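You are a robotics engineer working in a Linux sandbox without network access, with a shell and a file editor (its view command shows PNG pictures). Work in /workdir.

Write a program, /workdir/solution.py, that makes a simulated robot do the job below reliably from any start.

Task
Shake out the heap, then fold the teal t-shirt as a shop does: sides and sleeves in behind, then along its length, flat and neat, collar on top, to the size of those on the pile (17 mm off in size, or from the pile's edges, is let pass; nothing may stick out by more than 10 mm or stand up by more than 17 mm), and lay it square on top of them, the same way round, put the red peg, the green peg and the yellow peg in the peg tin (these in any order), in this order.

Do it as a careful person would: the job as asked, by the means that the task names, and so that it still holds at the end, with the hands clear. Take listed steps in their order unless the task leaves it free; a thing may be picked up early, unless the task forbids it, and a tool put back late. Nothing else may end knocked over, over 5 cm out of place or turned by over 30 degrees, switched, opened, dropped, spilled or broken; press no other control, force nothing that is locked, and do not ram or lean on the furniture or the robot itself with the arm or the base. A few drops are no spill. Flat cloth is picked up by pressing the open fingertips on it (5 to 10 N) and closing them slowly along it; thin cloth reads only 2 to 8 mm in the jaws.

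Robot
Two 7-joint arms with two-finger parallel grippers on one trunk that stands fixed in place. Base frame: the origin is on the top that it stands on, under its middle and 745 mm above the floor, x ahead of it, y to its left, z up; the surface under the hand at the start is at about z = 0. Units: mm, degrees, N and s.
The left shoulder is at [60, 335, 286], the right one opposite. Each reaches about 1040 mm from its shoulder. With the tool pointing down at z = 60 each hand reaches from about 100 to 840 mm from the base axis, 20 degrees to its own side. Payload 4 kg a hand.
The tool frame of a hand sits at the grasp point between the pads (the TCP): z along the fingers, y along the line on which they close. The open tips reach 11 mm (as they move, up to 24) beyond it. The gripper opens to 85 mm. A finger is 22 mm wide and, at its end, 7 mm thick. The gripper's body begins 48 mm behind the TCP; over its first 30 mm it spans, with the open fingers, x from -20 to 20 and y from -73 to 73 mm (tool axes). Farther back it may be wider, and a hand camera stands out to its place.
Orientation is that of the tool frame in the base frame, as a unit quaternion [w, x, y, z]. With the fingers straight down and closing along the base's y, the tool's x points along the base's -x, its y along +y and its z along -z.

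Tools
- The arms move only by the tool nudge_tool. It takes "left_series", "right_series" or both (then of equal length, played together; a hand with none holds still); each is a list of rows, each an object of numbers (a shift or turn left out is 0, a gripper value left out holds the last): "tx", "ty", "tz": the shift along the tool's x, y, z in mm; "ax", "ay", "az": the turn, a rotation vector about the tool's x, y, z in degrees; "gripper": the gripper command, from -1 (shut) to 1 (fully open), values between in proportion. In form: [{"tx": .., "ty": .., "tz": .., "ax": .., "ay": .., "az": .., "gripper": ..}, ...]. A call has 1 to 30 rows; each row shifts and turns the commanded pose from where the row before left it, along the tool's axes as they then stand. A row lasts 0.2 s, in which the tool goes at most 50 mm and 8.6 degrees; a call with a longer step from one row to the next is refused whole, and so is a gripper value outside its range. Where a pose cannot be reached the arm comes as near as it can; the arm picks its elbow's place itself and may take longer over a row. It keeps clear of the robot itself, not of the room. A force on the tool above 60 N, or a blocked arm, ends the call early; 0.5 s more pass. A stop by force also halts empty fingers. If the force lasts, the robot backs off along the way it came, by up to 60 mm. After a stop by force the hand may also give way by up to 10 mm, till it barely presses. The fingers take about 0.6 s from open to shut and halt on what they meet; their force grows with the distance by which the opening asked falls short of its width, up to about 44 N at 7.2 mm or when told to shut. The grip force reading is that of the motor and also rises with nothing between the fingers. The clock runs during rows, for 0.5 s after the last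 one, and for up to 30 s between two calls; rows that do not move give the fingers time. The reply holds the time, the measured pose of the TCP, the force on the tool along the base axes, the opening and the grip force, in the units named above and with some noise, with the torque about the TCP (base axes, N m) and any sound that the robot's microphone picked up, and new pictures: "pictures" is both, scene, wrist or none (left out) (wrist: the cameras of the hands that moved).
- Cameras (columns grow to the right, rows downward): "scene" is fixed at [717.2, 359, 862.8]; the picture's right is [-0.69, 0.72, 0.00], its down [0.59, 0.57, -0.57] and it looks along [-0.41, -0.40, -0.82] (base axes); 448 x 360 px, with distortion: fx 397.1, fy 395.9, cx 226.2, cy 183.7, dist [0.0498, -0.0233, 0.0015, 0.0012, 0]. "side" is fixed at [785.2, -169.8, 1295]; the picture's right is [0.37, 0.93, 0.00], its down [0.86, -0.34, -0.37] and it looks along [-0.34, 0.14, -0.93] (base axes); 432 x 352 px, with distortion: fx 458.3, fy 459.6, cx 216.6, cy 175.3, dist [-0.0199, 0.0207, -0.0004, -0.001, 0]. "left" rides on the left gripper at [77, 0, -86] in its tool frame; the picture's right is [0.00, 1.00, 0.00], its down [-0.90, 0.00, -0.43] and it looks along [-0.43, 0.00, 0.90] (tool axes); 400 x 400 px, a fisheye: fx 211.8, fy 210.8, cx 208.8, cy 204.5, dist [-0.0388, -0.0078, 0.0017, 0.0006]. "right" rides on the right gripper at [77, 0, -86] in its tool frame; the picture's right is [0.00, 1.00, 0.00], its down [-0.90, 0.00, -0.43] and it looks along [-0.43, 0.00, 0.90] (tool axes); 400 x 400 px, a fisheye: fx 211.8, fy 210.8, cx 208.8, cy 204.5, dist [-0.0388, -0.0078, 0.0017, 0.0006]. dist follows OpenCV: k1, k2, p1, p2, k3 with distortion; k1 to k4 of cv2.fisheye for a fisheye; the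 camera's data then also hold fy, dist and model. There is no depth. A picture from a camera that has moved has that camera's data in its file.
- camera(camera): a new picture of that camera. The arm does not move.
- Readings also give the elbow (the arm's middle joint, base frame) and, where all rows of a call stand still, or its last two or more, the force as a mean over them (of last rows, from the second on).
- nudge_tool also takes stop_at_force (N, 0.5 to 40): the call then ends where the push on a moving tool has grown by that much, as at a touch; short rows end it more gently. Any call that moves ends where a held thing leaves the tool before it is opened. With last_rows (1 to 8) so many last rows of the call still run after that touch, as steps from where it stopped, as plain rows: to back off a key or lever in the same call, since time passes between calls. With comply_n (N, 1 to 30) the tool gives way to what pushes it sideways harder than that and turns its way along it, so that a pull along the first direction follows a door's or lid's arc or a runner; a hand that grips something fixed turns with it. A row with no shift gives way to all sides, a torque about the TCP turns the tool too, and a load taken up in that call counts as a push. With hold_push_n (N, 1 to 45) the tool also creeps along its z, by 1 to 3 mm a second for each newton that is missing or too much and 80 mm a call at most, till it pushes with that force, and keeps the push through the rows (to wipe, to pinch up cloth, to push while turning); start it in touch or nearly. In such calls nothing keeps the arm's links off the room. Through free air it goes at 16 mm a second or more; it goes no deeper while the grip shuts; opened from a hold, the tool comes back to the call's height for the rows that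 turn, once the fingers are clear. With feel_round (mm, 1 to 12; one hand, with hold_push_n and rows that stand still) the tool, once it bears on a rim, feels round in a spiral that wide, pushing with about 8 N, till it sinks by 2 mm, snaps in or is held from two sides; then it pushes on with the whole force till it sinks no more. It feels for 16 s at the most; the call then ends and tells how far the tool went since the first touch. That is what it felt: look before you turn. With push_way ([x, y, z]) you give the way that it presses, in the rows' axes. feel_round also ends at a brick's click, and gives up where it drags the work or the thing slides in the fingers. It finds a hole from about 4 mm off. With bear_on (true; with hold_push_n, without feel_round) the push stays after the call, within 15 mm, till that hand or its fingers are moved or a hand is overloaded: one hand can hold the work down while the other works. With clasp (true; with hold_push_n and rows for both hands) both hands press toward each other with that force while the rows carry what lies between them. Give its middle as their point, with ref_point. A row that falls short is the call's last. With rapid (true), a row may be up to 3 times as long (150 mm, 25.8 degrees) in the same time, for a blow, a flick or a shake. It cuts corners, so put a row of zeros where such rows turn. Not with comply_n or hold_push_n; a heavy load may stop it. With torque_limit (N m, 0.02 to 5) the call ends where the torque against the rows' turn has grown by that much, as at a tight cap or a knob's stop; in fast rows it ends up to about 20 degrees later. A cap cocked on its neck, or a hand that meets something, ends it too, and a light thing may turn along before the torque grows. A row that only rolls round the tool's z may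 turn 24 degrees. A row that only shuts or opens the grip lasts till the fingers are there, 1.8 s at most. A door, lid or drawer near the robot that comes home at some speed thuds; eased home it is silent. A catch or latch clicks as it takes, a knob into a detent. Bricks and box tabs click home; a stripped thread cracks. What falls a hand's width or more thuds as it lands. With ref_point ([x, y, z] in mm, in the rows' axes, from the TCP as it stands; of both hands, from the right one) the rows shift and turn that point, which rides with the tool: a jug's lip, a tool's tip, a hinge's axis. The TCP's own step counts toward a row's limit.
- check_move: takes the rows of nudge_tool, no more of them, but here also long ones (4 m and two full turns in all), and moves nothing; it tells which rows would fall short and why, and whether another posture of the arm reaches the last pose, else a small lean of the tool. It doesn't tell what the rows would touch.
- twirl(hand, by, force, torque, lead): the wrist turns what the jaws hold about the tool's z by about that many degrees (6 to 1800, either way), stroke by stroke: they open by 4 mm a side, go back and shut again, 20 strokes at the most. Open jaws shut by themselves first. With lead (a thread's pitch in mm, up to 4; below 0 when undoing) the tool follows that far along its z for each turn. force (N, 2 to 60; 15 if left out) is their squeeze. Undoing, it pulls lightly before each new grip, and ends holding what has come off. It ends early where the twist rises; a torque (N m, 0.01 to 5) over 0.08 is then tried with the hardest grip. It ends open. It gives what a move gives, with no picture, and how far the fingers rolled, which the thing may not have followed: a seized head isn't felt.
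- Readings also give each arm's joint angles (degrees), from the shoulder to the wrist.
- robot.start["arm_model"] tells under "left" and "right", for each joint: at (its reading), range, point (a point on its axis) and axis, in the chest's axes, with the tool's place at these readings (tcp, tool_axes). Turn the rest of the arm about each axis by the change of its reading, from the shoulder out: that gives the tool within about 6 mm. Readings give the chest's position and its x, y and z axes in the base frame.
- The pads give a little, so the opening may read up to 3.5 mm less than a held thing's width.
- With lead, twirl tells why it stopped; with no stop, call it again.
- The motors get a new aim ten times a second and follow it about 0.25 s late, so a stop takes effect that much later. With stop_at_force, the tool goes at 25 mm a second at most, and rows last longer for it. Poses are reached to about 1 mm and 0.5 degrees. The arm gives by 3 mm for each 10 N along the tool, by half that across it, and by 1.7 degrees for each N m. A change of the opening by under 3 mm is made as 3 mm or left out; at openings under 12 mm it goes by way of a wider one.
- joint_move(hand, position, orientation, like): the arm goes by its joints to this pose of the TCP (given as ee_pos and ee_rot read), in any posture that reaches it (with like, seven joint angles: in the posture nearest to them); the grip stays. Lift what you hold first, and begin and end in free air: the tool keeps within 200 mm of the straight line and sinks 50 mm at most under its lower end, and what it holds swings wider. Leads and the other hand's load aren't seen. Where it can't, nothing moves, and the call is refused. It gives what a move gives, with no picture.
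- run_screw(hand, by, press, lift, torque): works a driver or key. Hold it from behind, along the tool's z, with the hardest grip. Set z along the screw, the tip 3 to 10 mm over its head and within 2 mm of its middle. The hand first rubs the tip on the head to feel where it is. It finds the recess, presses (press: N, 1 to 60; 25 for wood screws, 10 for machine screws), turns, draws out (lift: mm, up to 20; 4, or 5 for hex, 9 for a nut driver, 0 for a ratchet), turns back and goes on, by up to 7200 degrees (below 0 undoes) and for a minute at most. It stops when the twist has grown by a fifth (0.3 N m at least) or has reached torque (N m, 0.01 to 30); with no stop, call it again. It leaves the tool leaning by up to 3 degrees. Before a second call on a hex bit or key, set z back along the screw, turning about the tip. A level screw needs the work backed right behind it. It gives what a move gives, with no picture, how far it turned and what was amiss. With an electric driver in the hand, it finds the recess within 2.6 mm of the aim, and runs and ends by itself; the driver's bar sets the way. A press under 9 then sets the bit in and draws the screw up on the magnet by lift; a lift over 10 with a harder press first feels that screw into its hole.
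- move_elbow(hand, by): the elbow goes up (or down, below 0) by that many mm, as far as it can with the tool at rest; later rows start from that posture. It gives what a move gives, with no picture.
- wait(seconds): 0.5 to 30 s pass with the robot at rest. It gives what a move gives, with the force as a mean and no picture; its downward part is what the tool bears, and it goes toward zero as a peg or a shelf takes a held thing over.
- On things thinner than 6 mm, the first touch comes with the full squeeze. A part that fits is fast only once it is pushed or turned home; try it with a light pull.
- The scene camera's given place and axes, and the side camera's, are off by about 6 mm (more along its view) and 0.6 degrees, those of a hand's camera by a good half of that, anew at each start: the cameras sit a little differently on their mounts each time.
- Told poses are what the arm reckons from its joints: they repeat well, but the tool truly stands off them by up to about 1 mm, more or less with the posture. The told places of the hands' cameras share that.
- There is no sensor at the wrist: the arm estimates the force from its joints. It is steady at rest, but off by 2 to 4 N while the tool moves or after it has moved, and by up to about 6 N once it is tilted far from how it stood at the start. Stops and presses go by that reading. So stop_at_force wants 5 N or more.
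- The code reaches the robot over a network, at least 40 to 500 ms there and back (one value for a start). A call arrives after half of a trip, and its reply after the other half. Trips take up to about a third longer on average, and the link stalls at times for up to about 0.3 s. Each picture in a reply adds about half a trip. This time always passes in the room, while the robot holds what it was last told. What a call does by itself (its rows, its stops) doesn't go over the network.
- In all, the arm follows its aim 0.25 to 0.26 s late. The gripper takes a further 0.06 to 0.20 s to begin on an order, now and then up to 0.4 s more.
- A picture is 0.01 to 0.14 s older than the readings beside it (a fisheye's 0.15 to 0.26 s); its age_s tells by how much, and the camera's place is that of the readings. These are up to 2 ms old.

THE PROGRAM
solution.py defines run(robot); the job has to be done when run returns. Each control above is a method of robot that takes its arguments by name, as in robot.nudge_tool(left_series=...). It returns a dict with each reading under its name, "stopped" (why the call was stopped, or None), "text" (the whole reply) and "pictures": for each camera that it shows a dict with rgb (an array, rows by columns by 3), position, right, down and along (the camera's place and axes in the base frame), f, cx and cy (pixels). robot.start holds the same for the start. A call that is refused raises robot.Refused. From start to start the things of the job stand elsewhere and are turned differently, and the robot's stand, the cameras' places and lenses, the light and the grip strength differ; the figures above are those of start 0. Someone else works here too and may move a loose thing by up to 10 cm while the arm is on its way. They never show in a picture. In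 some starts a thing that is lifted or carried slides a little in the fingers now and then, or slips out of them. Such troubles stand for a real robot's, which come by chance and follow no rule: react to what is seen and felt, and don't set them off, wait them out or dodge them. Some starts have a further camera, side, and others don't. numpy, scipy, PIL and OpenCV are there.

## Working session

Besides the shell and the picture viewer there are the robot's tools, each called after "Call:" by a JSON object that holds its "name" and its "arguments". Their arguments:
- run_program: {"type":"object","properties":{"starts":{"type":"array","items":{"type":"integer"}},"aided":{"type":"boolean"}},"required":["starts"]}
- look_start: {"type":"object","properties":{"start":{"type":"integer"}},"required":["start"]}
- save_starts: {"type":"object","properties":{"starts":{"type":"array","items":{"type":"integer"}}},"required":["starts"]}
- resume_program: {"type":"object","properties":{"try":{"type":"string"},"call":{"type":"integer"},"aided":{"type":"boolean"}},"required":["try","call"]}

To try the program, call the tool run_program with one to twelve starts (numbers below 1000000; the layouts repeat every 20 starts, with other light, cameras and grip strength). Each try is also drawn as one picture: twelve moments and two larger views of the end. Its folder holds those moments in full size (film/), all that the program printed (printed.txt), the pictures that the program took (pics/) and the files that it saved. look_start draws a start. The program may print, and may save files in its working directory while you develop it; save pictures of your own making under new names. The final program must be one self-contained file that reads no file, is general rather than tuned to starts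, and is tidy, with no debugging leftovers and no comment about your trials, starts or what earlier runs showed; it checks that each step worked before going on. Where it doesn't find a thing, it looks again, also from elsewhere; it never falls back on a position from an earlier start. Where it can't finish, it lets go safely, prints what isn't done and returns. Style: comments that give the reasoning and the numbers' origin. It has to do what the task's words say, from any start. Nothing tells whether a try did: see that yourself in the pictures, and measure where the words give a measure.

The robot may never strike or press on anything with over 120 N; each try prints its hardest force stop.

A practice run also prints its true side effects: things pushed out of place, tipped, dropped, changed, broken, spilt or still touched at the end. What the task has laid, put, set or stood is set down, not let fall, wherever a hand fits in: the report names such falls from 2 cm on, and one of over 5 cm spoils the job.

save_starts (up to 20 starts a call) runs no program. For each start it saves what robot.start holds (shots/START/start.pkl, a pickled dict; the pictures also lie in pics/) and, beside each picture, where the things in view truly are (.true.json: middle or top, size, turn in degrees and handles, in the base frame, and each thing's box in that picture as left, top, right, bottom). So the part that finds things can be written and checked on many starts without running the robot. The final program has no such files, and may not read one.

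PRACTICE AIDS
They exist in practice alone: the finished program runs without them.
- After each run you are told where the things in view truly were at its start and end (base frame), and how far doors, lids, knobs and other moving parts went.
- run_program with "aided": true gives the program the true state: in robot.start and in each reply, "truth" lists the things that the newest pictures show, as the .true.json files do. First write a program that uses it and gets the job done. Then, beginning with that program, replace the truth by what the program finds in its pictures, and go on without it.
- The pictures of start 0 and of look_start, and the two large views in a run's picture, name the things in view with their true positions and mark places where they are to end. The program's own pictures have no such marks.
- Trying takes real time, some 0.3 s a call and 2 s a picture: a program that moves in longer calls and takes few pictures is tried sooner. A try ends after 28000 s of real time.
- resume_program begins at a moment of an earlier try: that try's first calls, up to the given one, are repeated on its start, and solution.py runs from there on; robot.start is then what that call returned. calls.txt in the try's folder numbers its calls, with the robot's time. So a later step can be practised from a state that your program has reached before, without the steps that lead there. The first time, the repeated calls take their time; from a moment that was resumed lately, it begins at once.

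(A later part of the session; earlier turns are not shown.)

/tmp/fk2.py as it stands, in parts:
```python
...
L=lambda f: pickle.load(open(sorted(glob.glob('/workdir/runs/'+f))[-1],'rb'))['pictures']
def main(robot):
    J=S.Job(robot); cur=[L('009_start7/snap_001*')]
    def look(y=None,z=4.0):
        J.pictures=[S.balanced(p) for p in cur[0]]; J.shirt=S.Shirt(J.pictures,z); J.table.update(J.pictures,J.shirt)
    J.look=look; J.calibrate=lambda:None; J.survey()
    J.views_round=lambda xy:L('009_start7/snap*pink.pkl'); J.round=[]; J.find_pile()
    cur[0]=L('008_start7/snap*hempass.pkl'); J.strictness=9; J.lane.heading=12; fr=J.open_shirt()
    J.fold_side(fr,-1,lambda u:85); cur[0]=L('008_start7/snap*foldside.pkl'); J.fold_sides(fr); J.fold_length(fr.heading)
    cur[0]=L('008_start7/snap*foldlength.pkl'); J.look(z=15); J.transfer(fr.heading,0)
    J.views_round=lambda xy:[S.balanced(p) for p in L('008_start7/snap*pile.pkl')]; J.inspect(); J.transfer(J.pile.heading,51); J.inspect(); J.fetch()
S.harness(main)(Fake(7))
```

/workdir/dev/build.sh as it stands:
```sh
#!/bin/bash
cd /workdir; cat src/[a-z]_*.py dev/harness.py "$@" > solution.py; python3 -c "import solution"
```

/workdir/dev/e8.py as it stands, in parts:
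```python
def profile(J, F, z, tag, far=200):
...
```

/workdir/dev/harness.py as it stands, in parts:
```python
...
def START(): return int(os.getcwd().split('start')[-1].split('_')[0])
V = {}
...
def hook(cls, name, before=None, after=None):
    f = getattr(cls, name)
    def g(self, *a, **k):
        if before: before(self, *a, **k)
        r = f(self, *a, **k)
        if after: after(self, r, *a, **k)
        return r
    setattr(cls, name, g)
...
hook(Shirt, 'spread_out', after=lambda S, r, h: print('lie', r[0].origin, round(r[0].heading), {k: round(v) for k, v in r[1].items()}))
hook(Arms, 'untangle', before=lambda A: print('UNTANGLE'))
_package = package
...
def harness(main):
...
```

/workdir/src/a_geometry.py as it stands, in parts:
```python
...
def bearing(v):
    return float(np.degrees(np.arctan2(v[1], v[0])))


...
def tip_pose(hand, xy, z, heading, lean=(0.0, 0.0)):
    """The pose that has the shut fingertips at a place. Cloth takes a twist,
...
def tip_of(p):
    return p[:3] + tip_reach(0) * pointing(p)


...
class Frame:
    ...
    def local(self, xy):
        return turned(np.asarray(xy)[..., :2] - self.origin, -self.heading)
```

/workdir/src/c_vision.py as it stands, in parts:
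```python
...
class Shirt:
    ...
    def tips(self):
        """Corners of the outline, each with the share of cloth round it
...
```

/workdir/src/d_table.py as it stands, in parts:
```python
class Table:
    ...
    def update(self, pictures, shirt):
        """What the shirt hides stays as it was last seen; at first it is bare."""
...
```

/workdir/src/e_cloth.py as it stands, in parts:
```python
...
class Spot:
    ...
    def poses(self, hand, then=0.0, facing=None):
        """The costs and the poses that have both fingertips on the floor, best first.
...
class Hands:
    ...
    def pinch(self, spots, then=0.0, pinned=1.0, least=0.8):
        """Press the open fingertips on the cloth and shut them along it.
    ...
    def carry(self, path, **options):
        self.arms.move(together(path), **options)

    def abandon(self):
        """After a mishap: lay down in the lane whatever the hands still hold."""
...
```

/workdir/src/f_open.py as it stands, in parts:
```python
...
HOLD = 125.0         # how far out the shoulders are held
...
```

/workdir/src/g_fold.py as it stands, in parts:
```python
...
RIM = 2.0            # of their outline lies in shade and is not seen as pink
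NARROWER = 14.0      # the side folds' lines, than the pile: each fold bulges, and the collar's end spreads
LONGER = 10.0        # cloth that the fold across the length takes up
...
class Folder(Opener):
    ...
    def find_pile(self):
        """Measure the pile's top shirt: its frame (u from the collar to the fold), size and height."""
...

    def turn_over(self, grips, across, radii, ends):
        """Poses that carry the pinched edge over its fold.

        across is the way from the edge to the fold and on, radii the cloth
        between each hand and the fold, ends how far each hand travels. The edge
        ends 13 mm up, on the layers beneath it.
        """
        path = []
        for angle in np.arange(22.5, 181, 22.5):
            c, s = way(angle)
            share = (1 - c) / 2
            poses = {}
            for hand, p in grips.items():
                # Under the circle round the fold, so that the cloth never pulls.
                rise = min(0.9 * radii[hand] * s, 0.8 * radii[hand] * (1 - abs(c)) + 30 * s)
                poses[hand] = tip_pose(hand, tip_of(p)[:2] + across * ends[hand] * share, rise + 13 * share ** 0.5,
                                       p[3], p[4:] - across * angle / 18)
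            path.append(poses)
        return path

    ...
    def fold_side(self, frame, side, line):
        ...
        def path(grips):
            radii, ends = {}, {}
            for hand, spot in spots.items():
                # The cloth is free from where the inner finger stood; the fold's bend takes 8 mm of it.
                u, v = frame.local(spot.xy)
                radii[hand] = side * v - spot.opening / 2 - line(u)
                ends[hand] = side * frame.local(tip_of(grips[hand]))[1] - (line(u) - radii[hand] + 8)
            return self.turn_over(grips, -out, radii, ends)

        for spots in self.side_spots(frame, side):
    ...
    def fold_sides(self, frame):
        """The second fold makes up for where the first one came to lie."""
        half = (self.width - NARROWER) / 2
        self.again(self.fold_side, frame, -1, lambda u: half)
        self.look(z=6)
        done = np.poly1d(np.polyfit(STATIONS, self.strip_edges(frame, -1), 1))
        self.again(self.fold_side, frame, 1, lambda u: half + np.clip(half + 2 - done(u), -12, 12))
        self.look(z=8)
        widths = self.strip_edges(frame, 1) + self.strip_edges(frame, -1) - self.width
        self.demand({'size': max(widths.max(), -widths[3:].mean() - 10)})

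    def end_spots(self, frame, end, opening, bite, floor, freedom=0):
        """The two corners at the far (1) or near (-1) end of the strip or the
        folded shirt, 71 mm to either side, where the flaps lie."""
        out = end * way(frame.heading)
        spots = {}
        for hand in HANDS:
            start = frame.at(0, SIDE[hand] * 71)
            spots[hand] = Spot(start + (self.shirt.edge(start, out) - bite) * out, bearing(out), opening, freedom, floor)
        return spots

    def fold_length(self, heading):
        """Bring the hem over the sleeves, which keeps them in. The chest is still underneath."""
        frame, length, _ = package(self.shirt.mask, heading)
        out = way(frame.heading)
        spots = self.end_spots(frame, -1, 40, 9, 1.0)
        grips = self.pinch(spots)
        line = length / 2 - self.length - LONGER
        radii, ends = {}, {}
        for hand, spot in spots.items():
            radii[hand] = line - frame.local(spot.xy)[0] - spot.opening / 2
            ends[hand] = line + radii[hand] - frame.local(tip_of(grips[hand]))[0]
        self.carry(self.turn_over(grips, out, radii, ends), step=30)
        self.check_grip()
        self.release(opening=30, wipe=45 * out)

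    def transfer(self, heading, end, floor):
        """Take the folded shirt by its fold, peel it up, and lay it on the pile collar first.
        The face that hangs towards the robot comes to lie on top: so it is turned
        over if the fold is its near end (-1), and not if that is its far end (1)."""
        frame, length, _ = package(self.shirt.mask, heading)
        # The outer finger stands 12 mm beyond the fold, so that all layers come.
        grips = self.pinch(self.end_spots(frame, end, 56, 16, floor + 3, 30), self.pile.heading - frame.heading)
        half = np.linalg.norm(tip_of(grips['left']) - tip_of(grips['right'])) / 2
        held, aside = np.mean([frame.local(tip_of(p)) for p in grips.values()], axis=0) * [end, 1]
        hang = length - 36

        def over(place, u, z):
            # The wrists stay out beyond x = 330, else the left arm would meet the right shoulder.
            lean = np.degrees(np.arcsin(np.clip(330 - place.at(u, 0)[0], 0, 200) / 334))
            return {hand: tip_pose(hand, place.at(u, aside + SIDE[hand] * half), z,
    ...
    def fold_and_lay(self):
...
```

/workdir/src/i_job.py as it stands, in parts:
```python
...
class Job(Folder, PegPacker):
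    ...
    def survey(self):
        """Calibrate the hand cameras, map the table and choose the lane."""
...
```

```bash
cd /workdir && python3 - <<'E'
def sub(path, a, b):
    s = open(path).read(); assert s.count(a) == 1, (path, a, s.count(a)); open(path, 'w').write(s.replace(a, b))
g='src/g_fold.py'
sub(g, '''    def turn_over(self, grips, across, radii, ends):
        """Poses that carry the pinched edge over its fold.

        across is the way from the edge to the fold and on, radii the cloth
        between each hand and the fold, ends how far each hand travels. The edge
        ends 13 mm up, on the layers beneath it.
        """
''', '''    def turn_over(self, grips, across, radii):
        """Poses that carry the pinched edge to its mirror place beyond the fold.

        across is the way from the edge to the fold and on, radii the cloth between
        each hand and the fold. The edge ends 13 mm up, on the layers beneath it.
        """
''')
sub(g, '''                poses[hand] = tip_pose(hand, tip_of(p)[:2] + across * ends[hand] * share, rise + 13 * share ** 0.5,
                                       p[3], p[4:] - across * angle / 18)
''', '''                poses[hand] = tip_pose(hand, tip_of(p)[:2] + across * radii[hand] * (1 - c),
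                                       rise + 13 * np.sin(np.radians(angle / 2)), p[3], p[4:] - across * angle / 18)
''')
sub(g, "            share = (1 - c) / 2\n", "")
sub(g, '''            radii, ends = {}, {}
            for hand, spot in spots.items():
                # The cloth is free from where the inner finger stood; the fold's bend takes 8 mm of it.
                u, v = frame.local(spot.xy)
                radii[hand] = side * v - spot.opening / 2 - line(u)
                ends[hand] = side * frame.local(tip_of(grips[hand]))[1] - (line(u) - radii[hand] + 8)
            return self.turn_over(grips, -out, radii, ends)
''', '''            tips = {hand: frame.local(tip_of(p)) for hand, p in grips.items()}
            return self.turn_over(grips, -out, {hand: side * v - line(u) for hand, (u, v) in tips.items()})
''')
sub(g, "NARROWER = 14.0      # the side folds' lines, than the pile: each fold bulges, and the collar's end spreads",
       "NARROWER = 4.0       # the side folds' lines, than the pile: the strip spreads when it is folded again")
sub(g, "np.clip(half + 2 - done(u), -12, 12)", "np.clip(half - 3 - done(u), -12, 12)")
sub(g, '''        spots = self.end_spots(frame, -1, 40, 9, 1.0)
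        grips = self.pinch(spots)
        line = length / 2 - self.length - LONGER
        radii, ends = {}, {}
        for hand, spot in spots.items():
            radii[hand] = line - frame.local(spot.xy)[0] - spot.opening / 2
            ends[hand] = line + radii[hand] - frame.local(tip_of(grips[hand]))[0]
        self.carry(self.turn_over(grips, out, radii, ends), step=30)
''', '''        grips = self.pinch(self.end_spots(frame, -1, 40, 9, 1.0))
        line = length / 2 - self.length - LONGER
        radii = {hand: line - frame.local(tip_of(p))[0] for hand, p in grips.items()}
        self.carry(self.turn_over(grips, out, radii), step=30)
''')
sub(g, "def end_spots(self, frame, end, opening, bite, floor, freedom=0):", "def end_spots(self, frame, end, opening, bite, floor):")
sub(g, "bearing(out), opening, freedom, floor)", "bearing(out), opening, 30, floor)")
sub(g, "56, 16, floor + 3, 30)", "56, 16, floor + 3)")
sub('dev/harness.py', "hook(Arms, 'untangle'", "hook(Shirt, 'tucked', after=lambda S, r, f: print('tucked', round(r)))\nhook(Arms, 'untangle'")
s = open('dev/e8.py').read()
a = s.index("def main(robot):")
s = s[:a] + '''def main(robot):
    S = START(); V.update(dict(limit=520), **VARIANTS.get(S, {})); print(V)
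    globals().update({k: v for k, v in V.items() if k.isupper()})
    J = Job(robot); J.survey(); J.find_pile(); J.strictness = 9
    for _ in range(2):
        try: J.fold_and_lay(); break
        except Trouble as t:
            print('FAILED', t)
            if 'pile' in str(t): break
            J.abandon()
    profile(J, J.pile, 85, 'profile')
VARIANTS = {s: dict(HOLD=(125, 145)[i % 2], NARROWER=(4, 4, -2, -2)[i % 4]) for i, s in enumerate([60, 67, 69, 70, 72, 76, 77, 78, 62, 63, 64, 66])}
run = harness(main)
'''
open('dev/e10.py', 'w').write(s)
E
cat /tmp/fk2.py; cat dev/fake.py; dev/build.sh dev/e10.py
```

```text
# crash check of the folding steps on replayed pictures
import sys,os,pickle,glob
sys.path[:0]=['/workdir','/workdir/dev']
from fake import Fake
import solution as S, numpy as np
os.makedirs('/tmp/fk/x_start7',exist_ok=True); os.chdir('/tmp/fk/x_start7')
L=lambda f: pickle.load(open(sorted(glob.glob('/workdir/runs/'+f))[-1],'rb'))['pictures']
def main(robot):
    J=S.Job(robot); cur=[L('009_start7/snap_001*')]
    def look(y=None,z=4.0):
        J.pictures=[S.balanced(p) for p in cur[0]]; J.shirt=S.Shirt(J.pictures,z); J.table.update(J.pictures,J.shirt)
    J.look=look; J.calibrate=lambda:None; J.survey()
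    J.views_round=lambda xy:L('009_start7/snap*pink.pkl'); J.round=[]; J.find_pile()
    cur[0]=L('008_start7/snap*hempass.pkl'); J.strictness=9; J.lane.heading=12; fr=J.open_shirt()
    J.fold_side(fr,-1,lambda u:85); cur[0]=L('008_start7/snap*foldside.pkl'); J.fold_sides(fr); J.fold_length(fr.heading)
    cur[0]=L('008_start7/snap*foldlength.pkl'); J.look(z=15); J.transfer(fr.heading,0)
    J.views_round=lambda xy:[S.balanced(p) for p in L('008_start7/snap*pile.pkl')]; J.inspect(); J.transfer(J.pile.heading,51); J.inspect(); J.fetch()
S.harness(main)(Fake(7))
"""kinematic stand-in, only to catch crashes: poses follow the rows, pictures are replayed"""
import pickle, json, numpy as np, os, sys
from scipy.spatial.transform import Rotation as R
class Fake:
    class Refused(Exception): pass
    def __init__(s, S, pics=None):
        s.start = pickle.load(open(f'/workdir/shots/{S}/start.pkl', 'rb')); s.pics = pics or s.start['pictures']
        s.start['truth'] = json.load(open(f'/workdir/shots/{S}/pics/000_scene.true.json'))['things']
        s.st = dict(s.start)
    def out(s):
        s.st['pictures'] = s.pics() if callable(s.pics) else s.pics; s.st['text'] = ''; return dict(s.st)
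    def camera(s, camera): return {'pictures': s.out()['pictures']}
    def check_move(s, **kw): json.dumps(kw); return {'text': 'fine'}
    def wait(s, seconds): s.st['clock'] += seconds; return s.out()
    def joint_move(s, hand, position, orientation, like=None):
        s.st[hand + '_ee_pos'] = position; s.st[hand + '_ee_rot'] = orientation; return s.out()
    def nudge_tool(s, rapid=False, **kw):
        n = 0
        for h in ('left', 'right'):
            rows = kw.get(h + '_series')
            if not rows: continue
            assert len(rows) <= 30 and n in (0, len(rows)); n = len(rows); json.dumps(rows)
            p = np.array(s.st[h + '_ee_pos']); w, x, y, z = s.st[h + '_ee_rot']; r = R.from_quat([x, y, z, w])
            for row in rows:
                t = np.array([row.get(k, 0) for k in ('tx', 'ty', 'tz')]); a = np.array([row.get(k, 0) for k in ('ax', 'ay', 'az')])
                assert np.linalg.norm(t) <= (150 if rapid else 50) and np.linalg.norm(a) <= (25.8 if rapid else 8.6), row
                p = p + r.apply(t); r = r * R.from_rotvec(a, degrees=True)
                if 'gripper' in row: s.st[h + '_gripper_width'] = max(float(os.environ.get('GRIP', 3.5)), (row['gripper'] + 1) * 42.5)
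            x, y, z, w = r.as_quat(); s.st[h + '_ee_pos'] = p.tolist(); s.st[h + '_ee_rot'] = [w, x, y, z]
        s.st['clock'] += n * .2 + .5
        return s.out()
if __name__ == '__main__':
    S = int(sys.argv[1]); os.makedirs(f'/tmp/fk/x_start{S}', exist_ok=True); os.chdir(f'/tmp/fk/x_start{S}')
    sys.path.insert(0, '/workdir'); import solution
    solution.run(Fake(S % 20))
```

```bash
cd /workdir && sed -i 's/J.transfer(fr.heading,0)/J.transfer(fr.heading,-1,0)/; s/J.transfer(J.pile.heading,51)/J.transfer(J.pile.heading,1,51)/; s/J.lane.heading=12; fr=J.open_shirt()/J.lane.heading=12; fr=J.open_shirt(); cur[0]=L("008_start7\/snap_005*"); J.look(); J.tip_pass(J.tip_spots(None,[])); cur[0]=L("008_start7\/snap*hempass.pkl"); J.look()/' /tmp/fk2.py && python3 /tmp/fk2.py; cut -c1-170 /tmp/fk/x_start7/log.txt | grep -v SNAP | tail -60
```

```text
real 10 
   #37 5/68.1 pinch n8 L[307,91,24] w3.5 f[0,0,0] j[-70,92,148] e662 R[625,85,24] w3.5 f[0,0,0] j[-12,84,136] e693 |
   #38 5/71.4 fold_side n14 L[289,176,37] w3.5 f[0,0,0] j[-70,92,148] e662 R[560,317,35] w3.5 f[0,0,0] j[-12,84,136] e693 |
   #39 5/73.7 release n9 L[281,215,107] w30.000000000000004 f[0,0,0] j[-70,92,148] e662 R[549,354,104] w30.000000000000004 f[0,0,0] j[-12,84,136] e693 |
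== fold_side
   #41 5/76.2 pinch n10 L[311,73,37] w40.0 f[0,0,0] j[-70,92,148] e662 R[629,67,37] w40.0 f[0,0,0] j[-12,84,136] e693 |
   #42 5/77.1 pinch n2 L[311,73,23] w40.0 f[0,0,0] j[-70,92,148] e662 R[629,67,23] w40.0 f[0,0,0] j[-12,84,136] e693 |
   #43 5/79.2 pinch n8 L[307,91,24] w3.5 f[0,0,0] j[-70,92,148] e662 R[625,85,24] w3.5 f[0,0,0] j[-12,84,136] e693 |
   #44 5/82.5 fold_side n14 L[290,164,37] w3.5 f[0,0,0] j[-70,92,148] e662 R[564,304,36] w3.5 f[0,0,0] j[-12,84,136] e693 |
   #45 5/84.8 release n9 L[284,203,107] w30.000000000000004 f[0,0,0] j[-70,92,148] e662 R[553,342,105] w30.000000000000004 f[0,0,0] j[-12,84,136] e693 |
edges -1 [86. 90. 94. 94. 94. 96. 94.]
== fold_side
   #47 6/87.5 pinch n11 L[567,370,37] w40.0 f[0,0,0] j[-70,92,148] e662 R[259,297,38] w40.0 f[0,0,0] j[-12,84,136] e693 |
   #48 6/88.4 pinch n2 L[567,370,23] w40.0 f[0,0,0] j[-70,92,148] e662 R[259,297,24] w40.0 f[0,0,0] j[-12,84,136] e693 |
   #49 6/90.5 pinch n8 L[571,353,24] w3.5 f[0,0,0] j[-70,92,148] e662 R[263,279,25] w3.5 f[0,0,0] j[-12,84,136] e693 |
   #50 6/92.6 fold_side n8 L[564,384,37] w3.5 f[0,0,0] j[-70,92,148] e662 R[253,324,37] w3.5 f[0,0,0] j[-12,84,136] e693 |
   #51 6/94.9 release n9 L[573,345,107] w30.000000000000004 f[0,0,0] j[-70,92,148] e662 R[262,285,107] w30.000000000000004 f[0,0,0] j[-12,84,136] e693 |
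edges 1 [94. 97. 97. 97. 95. 93. 91.]
edges -1 [86. 91. 94. 96. 94. 96. 94.]
DEMAND {'size': 6.0}
== fold_length
package [456.  257.9] 12.4 442.0 193.2
   #52 6/99.6 pinch n21 L[238,291,40] w40.0 f[0,0,0] j[-70,92,148] e662 R[272,145,38] w40.0 f[0,0,0] j[-12,84,136] e693 |
   #53 6/100.5 pinch n2 L[239,291,26] w40.0 f[0,0,0] j[-70,92,148] e662 R[272,145,24] w40.0 f[0,0,0] j[-12,84,136] e693 |
   #54 6/102.6 pinch n8 L[256,285,26] w3.5 f[0,0,0] j[-70,92,148] e662 R[289,148,24] w3.5 f[0,0,0] j[-12,84,136] e693 |
   #55 6/106.7 fold_length n18 L[613,364,30] w3.5 f[0,0,0] j[-70,92,148] e662 R[618,215,36] w3.5 f[0,0,0] j[-12,84,136] e693 |
   #56 6/109.0 release n9 L[655,373,102] w30.000000000000004 f[0,0,0] j[-70,92,148] e662 R[661,224,106] w30.000000000000004 f[0,0,0] j[-12,84,136] e693 |
== transfer
package [332.8 229.2] 15.4 218.5 199.6
   #57 6/115.5 pinch n30 L[263,278,152] w56.0 f[0,0,0] j[-70,92,148] e662 R[298,140,153] w56.0 f[0,0,0] j[-12,84,136] e693 |
   #58 6/117.0 pinch n5 L[237,272,40] w56.0 f[0,0,0] j[-70,92,148] e662 R[274,135,40] w56.0 f[0,0,0] j[-12,84,136] e693 |
   #59 6/117.9 pinch n2 L[237,272,26] w56.0 f[0,0,0] j[-70,92,148] e662 R[274,135,26] w56.0 f[0,0,0] j[-12,84,136] e693 |
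   #60 6/120.0 pinch n8 L[259,285,29] w3.5 f[0,0,0] j[-70,92,148] e662 R[299,142,29] w3.5 f[0,0,0] j[-12,84,136] e693 |
   #61 6/125.3 transfer n24 L[213,-29,306] w3.5 f[0,0,0] j[-70,92,148] e662 R[226,-182,306] w3.5 f[0,0,0] j[-12,84,136] e693 |
   #62 6/128.8 transfer n15 L[408,-12,89] w3.5 f[0,0,0] j[-70,92,148] e662 R[421,-166,89] w3.5 f[0,0,0] j[-12,84,136] e693 |
   #63 6/131.1 release n9 L[448,-9,159] w40.0 f[0,0,0] j[-70,92,148] e662 R[461,-162,159] w40.0 f[0,0,0] j[-12,84,136] e693 |
package [ 347.8 -101.6] 5.9 220.3 209.4
INSPECT {'size': 22.9, 'edges': 16.1, 'sticks out': 2.5, 'stands up': 24.0}
== transfer
package [ 347.8 -101.6] 5.9 220.3 209.4
   #64 8/132.8 pinch n6 L[433,-21,88] w56.0 f[0,0,0] j[-70,92,148] e662 R[447,-163,88] w56.0 f[0,0,0] j[-12,84,136] e693 |
   #65 8/133.7 pinch n2 L[433,-21,74] w56.0 f[0,0,0] j[-70,92,148] e662 R[447,-163,74] w56.0 f[0,0,0] j[-12,84,136] e693 |
   #66 8/135.8 pinch n8 L[407,-24,77] w3.5 f[0,0,0] j[-70,92,148] e662 R[421,-165,77] w3.5 f[0,0,0] j[-12,84,136] e693 |
   #67 8/138.9 transfer n13 L[214,-40,308] w3.5 f[0,0,0] j[-70,92,148] e662 R[226,-187,308] w3.5 f[0,0,0] j[-12,84,136] e693 |
   #68 8/142.4 transfer n15 L[411,-23,89] w3.5 f[0,0,0] j[-70,92,148] e662 R[424,-170,89] w3.5 f[0,0,0] j[-12,84,136] e693 |
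   #69 8/144.7 release n9 L[451,-20,159] w40.0 f[0,0,0] j[-70,92,148] e662 R[464,-166,159] w40.0 f[0,0,0] j[-12,84,136] e693 |
package [ 347.8 -101.6] 5.9 220.3 209.4
INSPECT {'size': 22.9, 'edges': 16.1, 'sticks out': 2.5, 'stands up': 24.0}
== fetch
   #70 10/148.0 park n14 L[400,440,320] w85.0 f[0,0,0] j[-70,92,148] e662 R[464,-166,159] w40.0 f[0,0,0] j[-12,84,136] e693 |
   #71 10/151.3 fetch n14 L[400,440,320] w85.0 f[0,0,0] j[-70,92,148] e662 R[282,-36,133] w40.0 f[0,0,0] j[-12,84,136] e693 |
   #72 10/157.8 touch_down n30 L[400,440,320] w85.0 f[0,0,0] j[-70,92,148] e662 R[282,-36,60] w40.0 f[0,0,0] j[-12,84,136] e693 |
   #73 10/161.3 touch_down n15 L[400,440,320] w85.0 f[0,0,0] j[-70,92,148] e662 R[282,-36,23] w40.0 f[0,0,0] j[-12,84,136] e693 |
   #74 10/163.0 pinch n6 L[400,440,320] w85.0 f[0,0,0] j[-70,92,148] e662 R[282,-36,37] w40.0 f[0,0,0] j[-12,84,136] e693 |
   #75 10/163.9 pinch n2 L[400,440,320] w85.0 f[0,0,0] j[-70,92,148] e662 R[282,-36,23] w40.0 f[0,0,0] j[-12,84,136] e693 |
   #76 10/166.0 pinch n8 L[400,440,320] w85.0 f[0,0,0] j[-70,92,148] e662 R[282,-36,24] w3.5 f[0,0,0] j[-12,84,136] e693 |
   #77 10/169.9 fetch n17 L[400,440,320] w85.0 f[0,0,0] j[-70,92,148] e662 R[282,-39,504] w3.5 f[0,0,0] j[-12,84,136] e693 |
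== abandon
   #78 10/170.6 abandon n1 L[400,440,320] w85.0 f[0,0,0] j[-70,92,148] e662 R[282,-39,504] w3.5 f[0,0,0] j[-12,84,136] e693 |
   #79 10/176.1 abandon n25 L[400,440,420] w85.0 f[0,0,0] j[-70,92,148] e662 R[290,214,37] w3.5 f[0,0,0] j[-12,84,136] e693 |
   #80 10/177.6 release n5 L[400,440,420] w85.0 f[0,0,0] j[-70,92,148] e662 R[290,214,127] w34.0 f[0,0,0] j[-12,84,136] e693 |
```

Call:
{"name": "run_program", "arguments": {"starts": [60,67,69,70,72,76,77,78,62,63,64,66], "aided": true}}

```text
start 60: the program ran to its end; ended at 373 s after 123 calls; force stops 0; side effects: none; picture: runs/012_start60/film.png
truly, at the start (base frame, mm): teal t-shirt middle [410.0, 243.0, 35.0], its own corners (two of the hem, then the upper outer ends) [[417.0, 287.0, 1.0], [437.0, 237.0, 2.0], [420.0, 127.0, 1.0], [352.0, 282.0, 1.0]], the middle of its top edge [409.0, 213.0, 56.0], 18% lying open; red peg middle [557.0, -136.0, 16.0], turned 173.0 degrees; peg tin top [576.0, -224.0, 13.0], turned -176.0 degrees; green peg middle [584.0, -85.0, 16.0], turned 5.0 degrees; yellow peg middle [585.0, -21.0, 16.0], turned 154.0 degrees; folded pink t-shirt middle [295.0, -103.0, 40.0], turned 72.0 degrees; folded yellow t-shirt middle [289.0, -94.0, 19.0], turned 70.0 degrees; peg tin middle [576.0, -224.0, 27.0], turned -176.0 degrees; peg board middle [570.0, -139.0, 5.0], turned 94.0 degrees; linen board middle [290.0, -98.0, 5.0], turned 71.0 degrees
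truly, at the end (base frame, mm): teal t-shirt middle [324.0, -114.0, 64.0], its own corners (two of the hem, then the upper outer ends) [[252.0, -143.0, 55.0], [281.0, -58.0, 52.0], [284.0, -146.0, 59.0], [244.0, -139.0, 52.0]], the middle of its top edge [201.0, -63.0, 52.0], 30% lying open; red peg middle [557.0, -136.0, 16.0], turned 173.0 degrees; peg tin top [576.0, -224.0, 13.0], turned -176.0 degrees; green peg middle [584.0, -85.0, 16.0], turned 5.0 degrees; yellow peg middle [585.0, -21.0, 16.0], turned 154.0 degrees; folded pink t-shirt middle [295.0, -103.0, 40.0], turned 72.0 degrees; folded yellow t-shirt middle [289.0, -94.0, 19.0], turned 70.0 degrees; linen board middle [290.0, -98.0, 5.0], turned 71.0 degrees; peg tin middle [576.0, -224.0, 27.0], turned -176.0 degrees; peg board middle [570.0, -139.0, 5.0], turned 94.0 degrees
real 2287

start 67: the program ran to its end; ended at 350 s after 110 calls; force stops 0; side effects: none; picture: runs/012_start67/film.png
truly, at the start (base frame, mm): teal t-shirt middle [460.0, 193.0, 35.0], its own corners (two of the hem, then the upper outer ends) [[467.0, 237.0, 1.0], [487.0, 187.0, 2.0], [469.0, 77.0, 1.0], [402.0, 233.0, 1.0]], the middle of its top edge [459.0, 163.0, 56.0], 18% lying open; red peg middle [663.0, -146.0, 7.0], turned -93.0 degrees; peg tin top [588.0, -266.0, 13.0], turned -175.0 degrees; green peg middle [576.0, -122.0, 16.0], turned -178.0 degrees; yellow peg middle [593.0, -4.0, 7.0], turned 7.0 degrees; folded pink t-shirt middle [342.0, -104.0, 40.0], turned 94.0 degrees; folded yellow t-shirt middle [329.0, -99.0, 19.0], turned 91.0 degrees; linen board middle [335.0, -101.0, 5.0], turned 93.0 degrees; peg board middle [581.0, -181.0, 5.0], turned 95.0 degrees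; washing tray middle [271.0, 548.0, 30.0], turned -179.0 degrees; peg tin middle [588.0, -266.0, 27.0], turned -175.0 degrees
truly, at the end (base frame, mm): teal t-shirt middle [358.0, -97.0, 65.0], its own corners (two of the hem, then the upper outer ends) [[291.0, -158.0, 60.0], [291.0, -57.0, 58.0], [334.0, -35.0, 64.0], [286.0, -70.0, 70.0]], the middle of its top edge [231.0, -86.0, 52.0], 29% lying open; red peg middle [663.0, -146.0, 7.0], turned -93.0 degrees; peg tin top [588.0, -266.0, 13.0], turned -175.0 degrees; green peg middle [576.0, -122.0, 16.0], turned -178.0 degrees; yellow peg middle [593.0, -4.0, 7.0], turned 7.0 degrees; folded pink t-shirt middle [342.0, -104.0, 40.0], turned 94.0 degrees; folded yellow t-shirt middle [329.0, -99.0, 19.0], turned 91.0 degrees; linen board middle [335.0, -101.0, 5.0], turned 93.0 degrees; peg tin middle [588.0, -266.0, 27.0], turned -175.0 degrees; peg board middle [581.0, -181.0, 5.0], turned 95.0 degrees
truly, parts that move: pink box left front ear turns from 90 (shut) to 0 (open) degrees: -0 at the start, -0 to -0 on the way, -0 at the end
real 2154

start 69: the program ran to its end; ended at 254 s after 89 calls; force stops 0; side effects: none; picture: runs/012_start69/film.png
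truly, at the start (base frame, mm): teal t-shirt middle [410.0, -83.0, 35.0], its own corners (two of the hem, then the upper outer ends) [[403.0, -127.0, 1.0], [383.0, -77.0, 2.0], [401.0, 32.0, 1.0], [468.0, -123.0, 1.0]], the middle of its top edge [411.0, -54.0, 56.0], 18% lying open; red peg middle [569.0, -462.0, 16.0], turned -172.0 degrees; peg tin top [572.0, -553.0, 13.0], turned -176.0 degrees; green peg middle [561.0, -408.0, 16.0], turned -179.0 degrees; yellow peg middle [568.0, -290.0, 7.0], turned -23.0 degrees; folded pink t-shirt middle [297.0, -429.0, 40.0], turned 88.0 degrees; folded yellow t-shirt middle [287.0, -419.0, 19.0], turned 85.0 degrees; linen board middle [290.0, -426.0, 5.0], turned 86.0 degrees; peg board middle [566.0, -468.0, 5.0], turned 94.0 degrees; peg tin middle [572.0, -553.0, 27.0], turned -176.0 degrees
truly, at the end (base frame, mm): teal t-shirt middle [323.0, -433.0, 64.0], its own corners (two of the hem, then the upper outer ends) [[275.0, -482.0, 55.0], [274.0, -393.0, 62.0], [290.0, -461.0, 64.0], [306.0, -452.0, 65.0]], the middle of its top edge [191.0, -425.0, 52.0], 30% lying open; red peg middle [569.0, -462.0, 16.0], turned -172.0 degrees; peg tin top [572.0, -553.0, 13.0], turned -176.0 degrees; green peg middle [561.0, -408.0, 16.0], turned -179.0 degrees; yellow peg middle [568.0, -290.0, 7.0], turned -23.0 degrees; folded pink t-shirt middle [297.0, -430.0, 40.0], turned 88.0 degrees; folded yellow t-shirt middle [287.0, -419.0, 19.0], turned 85.0 degrees; linen board middle [290.0, -426.0, 5.0], turned 86.0 degrees; peg board middle [566.0, -468.0, 5.0], turned 94.0 degrees; peg tin middle [572.0, -553.0, 27.0], turned -176.0 degrees
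real 1453

start 70: the program ran to its end; ended at 311 s after 103 calls; force stops 0; side effects: none; picture: runs/012_start70/film.png
truly, at the start (base frame, mm): teal t-shirt middle [463.0, -61.0, 32.0], its own corners (two of the hem, then the upper outer ends) [[384.0, -65.0, 1.0], [456.0, -56.0, 1.0], [512.0, -159.0, 1.0], [408.0, 16.0, 1.0]], the middle of its top edge [547.0, -83.0, 5.0], 21% lying open; red peg middle [608.0, -442.0, 16.0], turned -172.0 degrees; peg tin top [611.0, -519.0, 13.0], turned 7.0 degrees; green peg middle [705.0, -354.0, 7.0], turned -86.0 degrees; yellow peg middle [618.0, -306.0, 16.0], turned 100.0 degrees; folded pink t-shirt middle [349.0, -452.0, 40.0], turned 112.0 degrees; folded yellow t-shirt middle [337.0, -449.0, 19.0], turned 109.0 degrees; linen board middle [342.0, -451.0, 5.0], turned 111.0 degrees; washing tray middle [322.0, 271.0, 30.0], turned 172.0 degrees
truly, at the end (base frame, mm): teal t-shirt middle [369.0, -440.0, 64.0], its own corners (two of the hem, then the upper outer ends) [[335.0, -491.0, 64.0], [279.0, -395.0, 60.0], [376.0, -482.0, 66.0], [311.0, -431.0, 72.0]], the middle of its top edge [234.0, -474.0, 51.0], 30% lying open; red peg middle [608.0, -442.0, 16.0], turned -172.0 degrees; peg tin top [611.0, -519.0, 13.0], turned 7.0 degrees; green peg middle [705.0, -354.0, 7.0], turned -86.0 degrees; yellow peg middle [620.0, -308.0, 17.0], turned 93.0 degrees; folded pink t-shirt middle [349.0, -452.0, 40.0], turned 112.0 degrees; folded yellow t-shirt middle [337.0, -449.0, 19.0], turned 109.0 degrees; linen board middle [342.0, -451.0, 5.0], turned 111.0 degrees; peg tin middle [611.0, -519.0, 27.0], turned 7.0 degrees; peg board middle [605.0, -448.0, 5.0], turned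 94.0 degrees
real 1723

start 72: the program ran to its end; ended at 335 s after 104 calls; force stops 0; side effects: none; picture: runs/012_start72/film.png
truly, at the start (base frame, mm): teal t-shirt middle [460.0, -57.0, 35.0], its own corners (two of the hem, then the upper outer ends) [[467.0, -13.0, 1.0], [487.0, -63.0, 2.0], [469.0, -173.0, 1.0], [402.0, -17.0, 1.0]], the middle of its top edge [459.0, -87.0, 56.0], 18% lying open; red peg middle [611.0, -421.0, 16.0], turned -172.0 degrees; peg tin top [614.0, -512.0, 13.0], turned -176.0 degrees; green peg middle [622.0, -371.0, 16.0], turned -158.0 degrees; yellow peg middle [596.0, -313.0, 16.0], turned 4.0 degrees; folded pink t-shirt middle [335.0, -477.0, 40.0], turned 119.0 degrees; folded yellow t-shirt middle [323.0, -472.0, 19.0], turned 117.0 degrees; linen board middle [328.0, -477.0, 5.0], turned 118.0 degrees; peg tin middle [614.0, -512.0, 27.0], turned -176.0 degrees; peg board middle [608.0, -427.0, 5.0], turned 94.0 degrees
truly, at the end (base frame, mm): teal t-shirt middle [359.0, -471.0, 66.0], its own corners (two of the hem, then the upper outer ends) [[338.0, -536.0, 52.0], [280.0, -452.0, 59.0], [353.0, -523.0, 73.0], [328.0, -549.0, 70.0]], the middle of its top edge [242.0, -528.0, 52.0], 28% lying open; red peg middle [611.0, -421.0, 16.0], turned -172.0 degrees; peg tin top [614.0, -512.0, 13.0], turned -176.0 degrees; green peg middle [622.0, -371.0, 16.0], turned -158.0 degrees; yellow peg middle [596.0, -313.0, 16.0], turned 4.0 degrees; folded pink t-shirt middle [335.0, -477.0, 40.0], turned 119.0 degrees; folded yellow t-shirt middle [323.0, -472.0, 19.0], turned 117.0 degrees; linen board middle [328.0, -477.0, 5.0], turned 118.0 degrees; peg tin middle [614.0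, -512.0, 27.0], turned -176.0 degrees; peg board middle [608.0, -427.0, 5.0], turned 94.0 degrees
real 2061

start 76: the program ran to its end; ended at 302 s after 105 calls; force stops 0; side effects: none; picture: runs/012_start76/film.png
truly, at the start (base frame, mm): teal t-shirt middle [457.0, 21.0, 32.0], its own corners (two of the hem, then the upper outer ends) [[536.0, 25.0, 1.0], [464.0, 16.0, 1.0], [408.0, 119.0, 1.0], [512.0, -56.0, 1.0]], the middle of its top edge [373.0, 43.0, 5.0], 21% lying open; red peg middle [621.0, -317.0, 16.0], turned -9.0 degrees; peg tin top [583.0, -413.0, 13.0], turned 176.0 degrees; green peg middle [527.0, -280.0, 16.0], turned 102.0 degrees; yellow peg middle [659.0, -208.0, 16.0], turned 78.0 degrees; peg tin middle [583.0, -413.0, 27.0], turned 176.0 degrees; folded pink t-shirt middle [333.0, -239.0, 40.0], turned 90.0 degrees; peg board middle [589.0, -328.0, 5.0], turned 86.0 degrees; folded yellow t-shirt middle [322.0, -230.0, 19.0], turned 87.0 degrees; linen board middle [326.0, -236.0, 5.0], turned 88.0 degrees
truly, at the end (base frame, mm): teal t-shirt middle [362.0, -241.0, 63.0], its own corners (two of the hem, then the upper outer ends) [[307.0, -290.0, 55.0], [300.0, -185.0, 58.0], [327.0, -262.0, 61.0], [317.0, -228.0, 68.0]], the middle of its top edge [232.0, -243.0, 52.0], 31% lying open; red peg middle [621.0, -317.0, 16.0], turned -9.0 degrees; peg tin top [583.0, -413.0, 13.0], turned 176.0 degrees; green peg middle [527.0, -280.0, 16.0], turned 102.0 degrees; yellow peg middle [659.0, -208.0, 16.0], turned 78.0 degrees; folded pink t-shirt middle [333.0, -239.0, 40.0], turned 90.0 degrees; folded yellow t-shirt middle [322.0, -230.0, 19.0], turned 87.0 degrees; peg tin middle [583.0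, -413.0, 27.0], turned 176.0 degrees; linen board middle [326.0, -236.0, 5.0], turned 88.0 degrees; peg board middle [589.0, -328.0, 5.0], turned 86.0 degrees; washing tray middle [340.0, 371.0, 30.0], turned 171.0 degrees
real 1838

start 77: the program ran to its end; ended at 522 s after 208 calls; force stops 0; side effects: child tee is still touched; picture: runs/012_start77/film.png
truly, at the start (base frame, mm): teal t-shirt middle [460.0, 43.0, 35.0], its own corners (two of the hem, then the upper outer ends) [[467.0, 87.0, 1.0], [487.0, 37.0, 2.0], [469.0, -73.0, 1.0], [402.0, 82.0, 1.0]], the middle of its top edge [459.0, 13.0, 56.0], 18% lying open; red peg middle [584.0, -343.0, 16.0], turned 3.0 degrees; peg tin top [605.0, -417.0, 13.0], turned -179.0 degrees; green peg middle [651.0, -262.0, 16.0], turned -153.0 degrees; yellow peg middle [597.0, -218.0, 16.0], turned 1.0 degrees; folded pink t-shirt middle [373.0, -245.0, 40.0], turned 89.0 degrees; folded yellow t-shirt middle [363.0, -236.0, 19.0], turned 87.0 degrees; linen board middle [366.0, -242.0, 5.0], turned 88.0 degrees; peg tin middle [605.0, -417.0, 27.0], turned -179.0 degrees; peg board middle [603.0, -332.0, 5.0], turned 91.0 degrees
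truly, at the end (base frame, mm): teal t-shirt middle [547.0, 75.0, 7.0], its own corners (two of the hem, then the upper outer ends) [[435.0, 109.0, 21.0], [613.0, 321.0, 15.0], [433.0, 188.0, 1.0], [650.0, -162.0, 15.0]], the middle of its top edge [463.0, -54.0, 2.0], 53% lying open; red peg middle [584.0, -343.0, 16.0], turned 3.0 degrees; peg tin top [605.0, -417.0, 13.0], turned -179.0 degrees; green peg middle [651.0, -262.0, 16.0], turned -153.0 degrees; yellow peg middle [597.0, -218.0, 16.0], turned 1.0 degrees; peg board middle [603.0, -332.0, 5.0], turned 91.0 degrees; peg tin middle [605.0, -417.0, 27.0], turned -179.0 degrees; folded pink t-shirt middle [373.0, -246.0, 40.0], turned 89.0 degrees; folded yellow t-shirt middle [363.0, -236.0, 19.0], turned 87.0 degrees; linen board middle [366.0, -242.0, 5.0], turned 88.0 degrees; washing tray middle [334.0, 382.0, 30.0], turned -172.0 degrees
real 3507 .py", line 1678, in g
    if s.clock > V.get('limit', 9999): raise SystemError('sim time limit')
                                       ^^^^^^^^^^^^^^^^^^^^^^^^^^^^^^^^^^^
SystemError: sim time limit

start 78: the program ran to its end; ended at 96 s after 26 calls; force stops 0; side effects: none; picture: runs/012_start78/film.png
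truly, at the start (base frame, mm): teal t-shirt middle [407.0, -79.0, 32.0], its own corners (two of the hem, then the upper outer ends) [[486.0, -75.0, 1.0], [414.0, -84.0, 1.0], [358.0, 19.0, 1.0], [462.0, -156.0, 1.0]], the middle of its top edge [323.0, -57.0, 5.0], 21% lying open; red peg middle [622.0, -398.0, 16.0], turned 3.0 degrees; peg tin top [507.0, -486.0, 13.0], turned 91.0 degrees; green peg middle [557.0, -360.0, 16.0], turned 177.0 degrees; yellow peg middle [604.0, -307.0, 16.0], turned 17.0 degrees; peg tin middle [507.0, -486.0, 27.0], turned 91.0 degrees; folded pink t-shirt middle [298.0, -416.0, 40.0], turned 98.0 degrees; folded yellow t-shirt middle [285.0, -416.0, 19.0], turned 96.0 degrees; linen board middle [291.0, -414.0, 5.0], turned 97.0 degrees; peg board middle [557.0, -420.0, 5.0], turned 90.0 degrees
truly, at the end (base frame, mm): teal t-shirt middle [407.0, -79.0, 32.0], its own corners (two of the hem, then the upper outer ends) [[486.0, -75.0, 1.0], [414.0, -84.0, 1.0], [358.0, 19.0, 1.0], [462.0, -156.0, 1.0]], the middle of its top edge [323.0, -57.0, 5.0], 21% lying open; red peg middle [622.0, -398.0, 16.0], turned 3.0 degrees; peg tin top [507.0, -486.0, 13.0], turned 91.0 degrees; green peg middle [557.0, -360.0, 16.0], turned 177.0 degrees; yellow peg middle [604.0, -307.0, 16.0], turned 17.0 degrees; folded pink t-shirt middle [298.0, -416.0, 40.0], turned 98.0 degrees; folded yellow t-shirt middle [285.0, -416.0, 19.0], turned 96.0 degrees; linen board middle [291.0, -414.0, 5.0], turned 97.0 degrees; peg tin middle [507.0, -486.0, 27.0], turned 91.0 degrees; peg board middle [557.0, -420.0, 5.0], turned 90.0 degrees; washing tray middle [290.0, 288.0, 30.0], turned -174.0 degrees
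real 144 ~^^
  File "solution.py", line 1704, in g
    r = f(self, *a, **k)
  File "solution.py", line 1251, in find_pile
    raise Trouble('the pile was not found')
<run_path>.Trouble: the pile was not found

start 62: the program ran to its end; ended at 242 s after 87 calls; force stops 0; side effects: none; picture: runs/012_start62/film.png
truly, at the start (base frame, mm): teal t-shirt middle [457.0, -29.0, 32.0], its own corners (two of the hem, then the upper outer ends) [[536.0, -25.0, 1.0], [464.0, -34.0, 1.0], [408.0, 69.0, 1.0], [512.0, -106.0, 1.0]], the middle of its top edge [373.0, -7.0, 5.0], 21% lying open; red peg middle [611.0, -417.0, 16.0], turned 167.0 degrees; peg tin top [602.0, -492.0, 13.0], turned 174.0 degrees; green peg middle [610.0, -367.0, 16.0], turned 12.0 degrees; yellow peg middle [619.0, -293.0, 16.0], turned -6.0 degrees; folded pink t-shirt middle [338.0, -288.0, 40.0], turned 106.0 degrees; peg tin middle [602.0, -492.0, 27.0], turned 174.0 degrees; folded yellow t-shirt middle [325.0, -289.0, 19.0], turned 104.0 degrees; peg board middle [611.0, -407.0, 5.0], turned 84.0 degrees; linen board middle [331.0, -287.0, 5.0], turned 105.0 degrees
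truly, at the end (base frame, mm): teal t-shirt middle [354.0, -286.0, 64.0], its own corners (two of the hem, then the upper outer ends) [[304.0, -344.0, 56.0], [265.0, -265.0, 55.0], [326.0, -328.0, 62.0], [316.0, -254.0, 69.0]], the middle of its top edge [232.0, -324.0, 52.0], 28% lying open; red peg middle [611.0, -417.0, 16.0], turned 167.0 degrees; peg tin top [602.0, -492.0, 13.0], turned 174.0 degrees; green peg middle [610.0, -367.0, 16.0], turned 12.0 degrees; yellow peg middle [619.0, -293.0, 16.0], turned -6.0 degrees; folded pink t-shirt middle [338.0, -288.0, 40.0], turned 106.0 degrees; folded yellow t-shirt middle [325.0, -289.0, 19.0], turned 104.0 degrees; linen board middle [331.0, -287.0, 5.0], turned 105.0 degrees; peg tin middle [602.0, -492.0, 27.0], turned 174.0 degrees; peg board middle [611.0, -407.0, 5.0], turned 84.0 degrees
real 1251

start 63: the program ran to its end; ended at 280 s after 100 calls; force stops 0; side effects: none; picture: runs/012_start63/film.png
truly, at the start (base frame, mm): teal t-shirt middle [463.0, -11.0, 32.0], its own corners (two of the hem, then the upper outer ends) [[384.0, -16.0, 1.0], [456.0, -7.0, 1.0], [512.0, -109.0, 1.0], [408.0, 66.0, 1.0]], the middle of its top edge [547.0, -33.0, 5.0], 21% lying open; red peg middle [609.0, -374.0, 16.0], turned -176.0 degrees; peg tin top [633.0, -460.0, 13.0], turned -170.0 degrees; green peg middle [628.0, -321.0, 16.0], turned -2.0 degrees; yellow peg middle [601.0, -266.0, 16.0], turned 0.0 degrees
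truly, at the end (base frame, mm): teal t-shirt middle [407.0, -353.0, 63.0], its own corners (two of the hem, then the upper outer ends) [[350.0, -399.0, 62.0], [340.0, -324.0, 55.0], [383.0, -392.0, 66.0], [339.0, -381.0, 57.0]], the middle of its top edge [275.0, -373.0, 52.0], 30% lying open; red peg middle [609.0, -374.0, 16.0], turned -176.0 degrees; peg tin top [633.0, -460.0, 13.0], turned -170.0 degrees; green peg middle [628.0, -321.0, 16.0], turned -2.0 degrees; yellow peg middle [601.0, -266.0, 16.0], turned 0.0 degrees; folded pink t-shirt middle [375.0, -356.0, 40.0], turned 95.0 degrees; folded yellow t-shirt middle [361.0, -352.0, 19.0], turned 92.0 degrees; linen board middle [368.0, -353.0, 5.0], turned 94.0 degrees; peg board middle [605.0, -380.0, 5.0], turned 90.0 degrees; peg tin middle [633.0, -460.0, 27.0], turned -170.0 degrees
real 1660

start 64: the program ran to its end; ended at 279 s after 99 calls; force stops 0; side effects: none; picture: runs/012_start64/film.png
truly, at the start (base frame, mm): teal t-shirt middle [457.0, 21.0, 32.0], its own corners (two of the hem, then the upper outer ends) [[536.0, 25.0, 1.0], [464.0, 16.0, 1.0], [408.0, 119.0, 1.0], [512.0, -56.0, 1.0]], the middle of its top edge [373.0, 43.0, 5.0], 21% lying open; red peg middle [562.0, -381.0, 16.0], turned -15.0 degrees; peg tin top [578.0, -473.0, 13.0], turned 178.0 degrees; green peg middle [583.0, -329.0, 16.0], turned 175.0 degrees; yellow peg middle [581.0, -274.0, 16.0], turned -2.0 degrees; folded pink t-shirt middle [331.0, -308.0, 40.0], turned 73.0 degrees; peg tin middle [578.0, -473.0, 27.0], turned 178.0 degrees; folded yellow t-shirt middle [324.0, -298.0, 19.0], turned 71.0 degrees; linen board middle [325.0, -303.0, 5.0], turned 72.0 degrees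; peg board middle [581.0, -389.0, 5.0], turned 88.0 degrees
truly, at the end (base frame, mm): teal t-shirt middle [359.0, -317.0, 63.0], its own corners (two of the hem, then the upper outer ends) [[299.0, -346.0, 58.0], [310.0, -263.0, 61.0], [329.0, -318.0, 62.0], [309.0, -352.0, 60.0]], the middle of its top edge [229.0, -278.0, 52.0], 31% lying open; red peg middle [562.0, -381.0, 16.0], turned -15.0 degrees; peg tin top [578.0, -473.0, 13.0], turned 178.0 degrees; green peg middle [583.0, -329.0, 16.0], turned 175.0 degrees; yellow peg middle [581.0, -274.0, 16.0], turned -2.0 degrees; folded pink t-shirt middle [331.0, -308.0, 40.0], turned 73.0 degrees; folded yellow t-shirt middle [324.0, -298.0, 19.0], turned 71.0 degrees; peg tin middle [578.0, -473.0, 27.0], turned 178.0 degrees; linen board middle [325.0, -303.0, 5.0], turned 72.0 degrees; peg board middle [581.0, -389.0, 5.0], turned 88.0 degrees
real 1618

start 66: the program ran to its end; ended at 523 s after 209 calls; force stops 0; side effects: child tee is still touched; picture: runs/012_start66/film.png
truly, at the start (base frame, mm): teal t-shirt middle [460.0, -7.0, 35.0], its own corners (two of the hem, then the upper outer ends) [[467.0, 37.0, 1.0], [487.0, -13.0, 2.0], [469.0, -123.0, 1.0], [402.0, 32.0, 1.0]], the middle of its top edge [459.0, -37.0, 56.0], 18% lying open; red peg middle [612.0, -413.0, 16.0], turned -178.0 degrees; peg tin top [605.0, -504.0, 13.0], turned 178.0 degrees; green peg middle [610.0, -359.0, 16.0], turned 175.0 degrees; yellow peg middle [639.0, -301.0, 16.0], turned 134.0 degrees; folded pink t-shirt middle [359.0, -281.0, 40.0], turned 95.0 degrees; folded yellow t-shirt middle [346.0, -276.0, 19.0], turned 92.0 degrees; linen board middle [352.0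, -278.0, 5.0], turned 94.0 degrees; peg tin middle [605.0, -504.0, 27.0], turned 178.0 degrees; peg board middle [608.0, -419.0, 5.0], turned 88.0 degrees
truly, at the end (base frame, mm): teal t-shirt middle [575.0, 64.0, 14.0], its own corners (two of the hem, then the upper outer ends) [[599.0, -141.0, 1.0], [472.0, -92.0, 2.0], [474.0, 37.0, 16.0], [616.0, 70.0, 1.0]], the middle of its top edge [586.0, 247.0, 9.0], 38% lying open; red peg middle [612.0, -413.0, 16.0], turned -178.0 degrees; peg tin top [605.0, -504.0, 13.0], turned 178.0 degrees; green peg middle [610.0, -359.0, 16.0], turned 175.0 degrees; yellow peg middle [639.0, -301.0, 16.0], turned 134.0 degrees; peg board middle [608.0, -419.0, 5.0], turned 88.0 degrees; folded pink t-shirt middle [359.0, -281.0, 40.0], turned 95.0 degrees; folded yellow t-shirt middle [346.0, -276.0, 19.0], turned 92.0 degrees; linen board middle [352.0, -278.0, 5.0], turned 94.0 degrees; washing tray middle [271.0, 345.0, 30.0], turned -179.0 degrees; peg tin middle [605.0, -504.0, 27.0], turned 178.0 degrees
real 3329 .py", line 1678, in g
    if s.clock > V.get('limit', 9999): raise SystemError('sim time limit')
                                       ^^^^^^^^^^^^^^^^^^^^^^^^^^^^^^^^^^^
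SystemError: sim time limit
```

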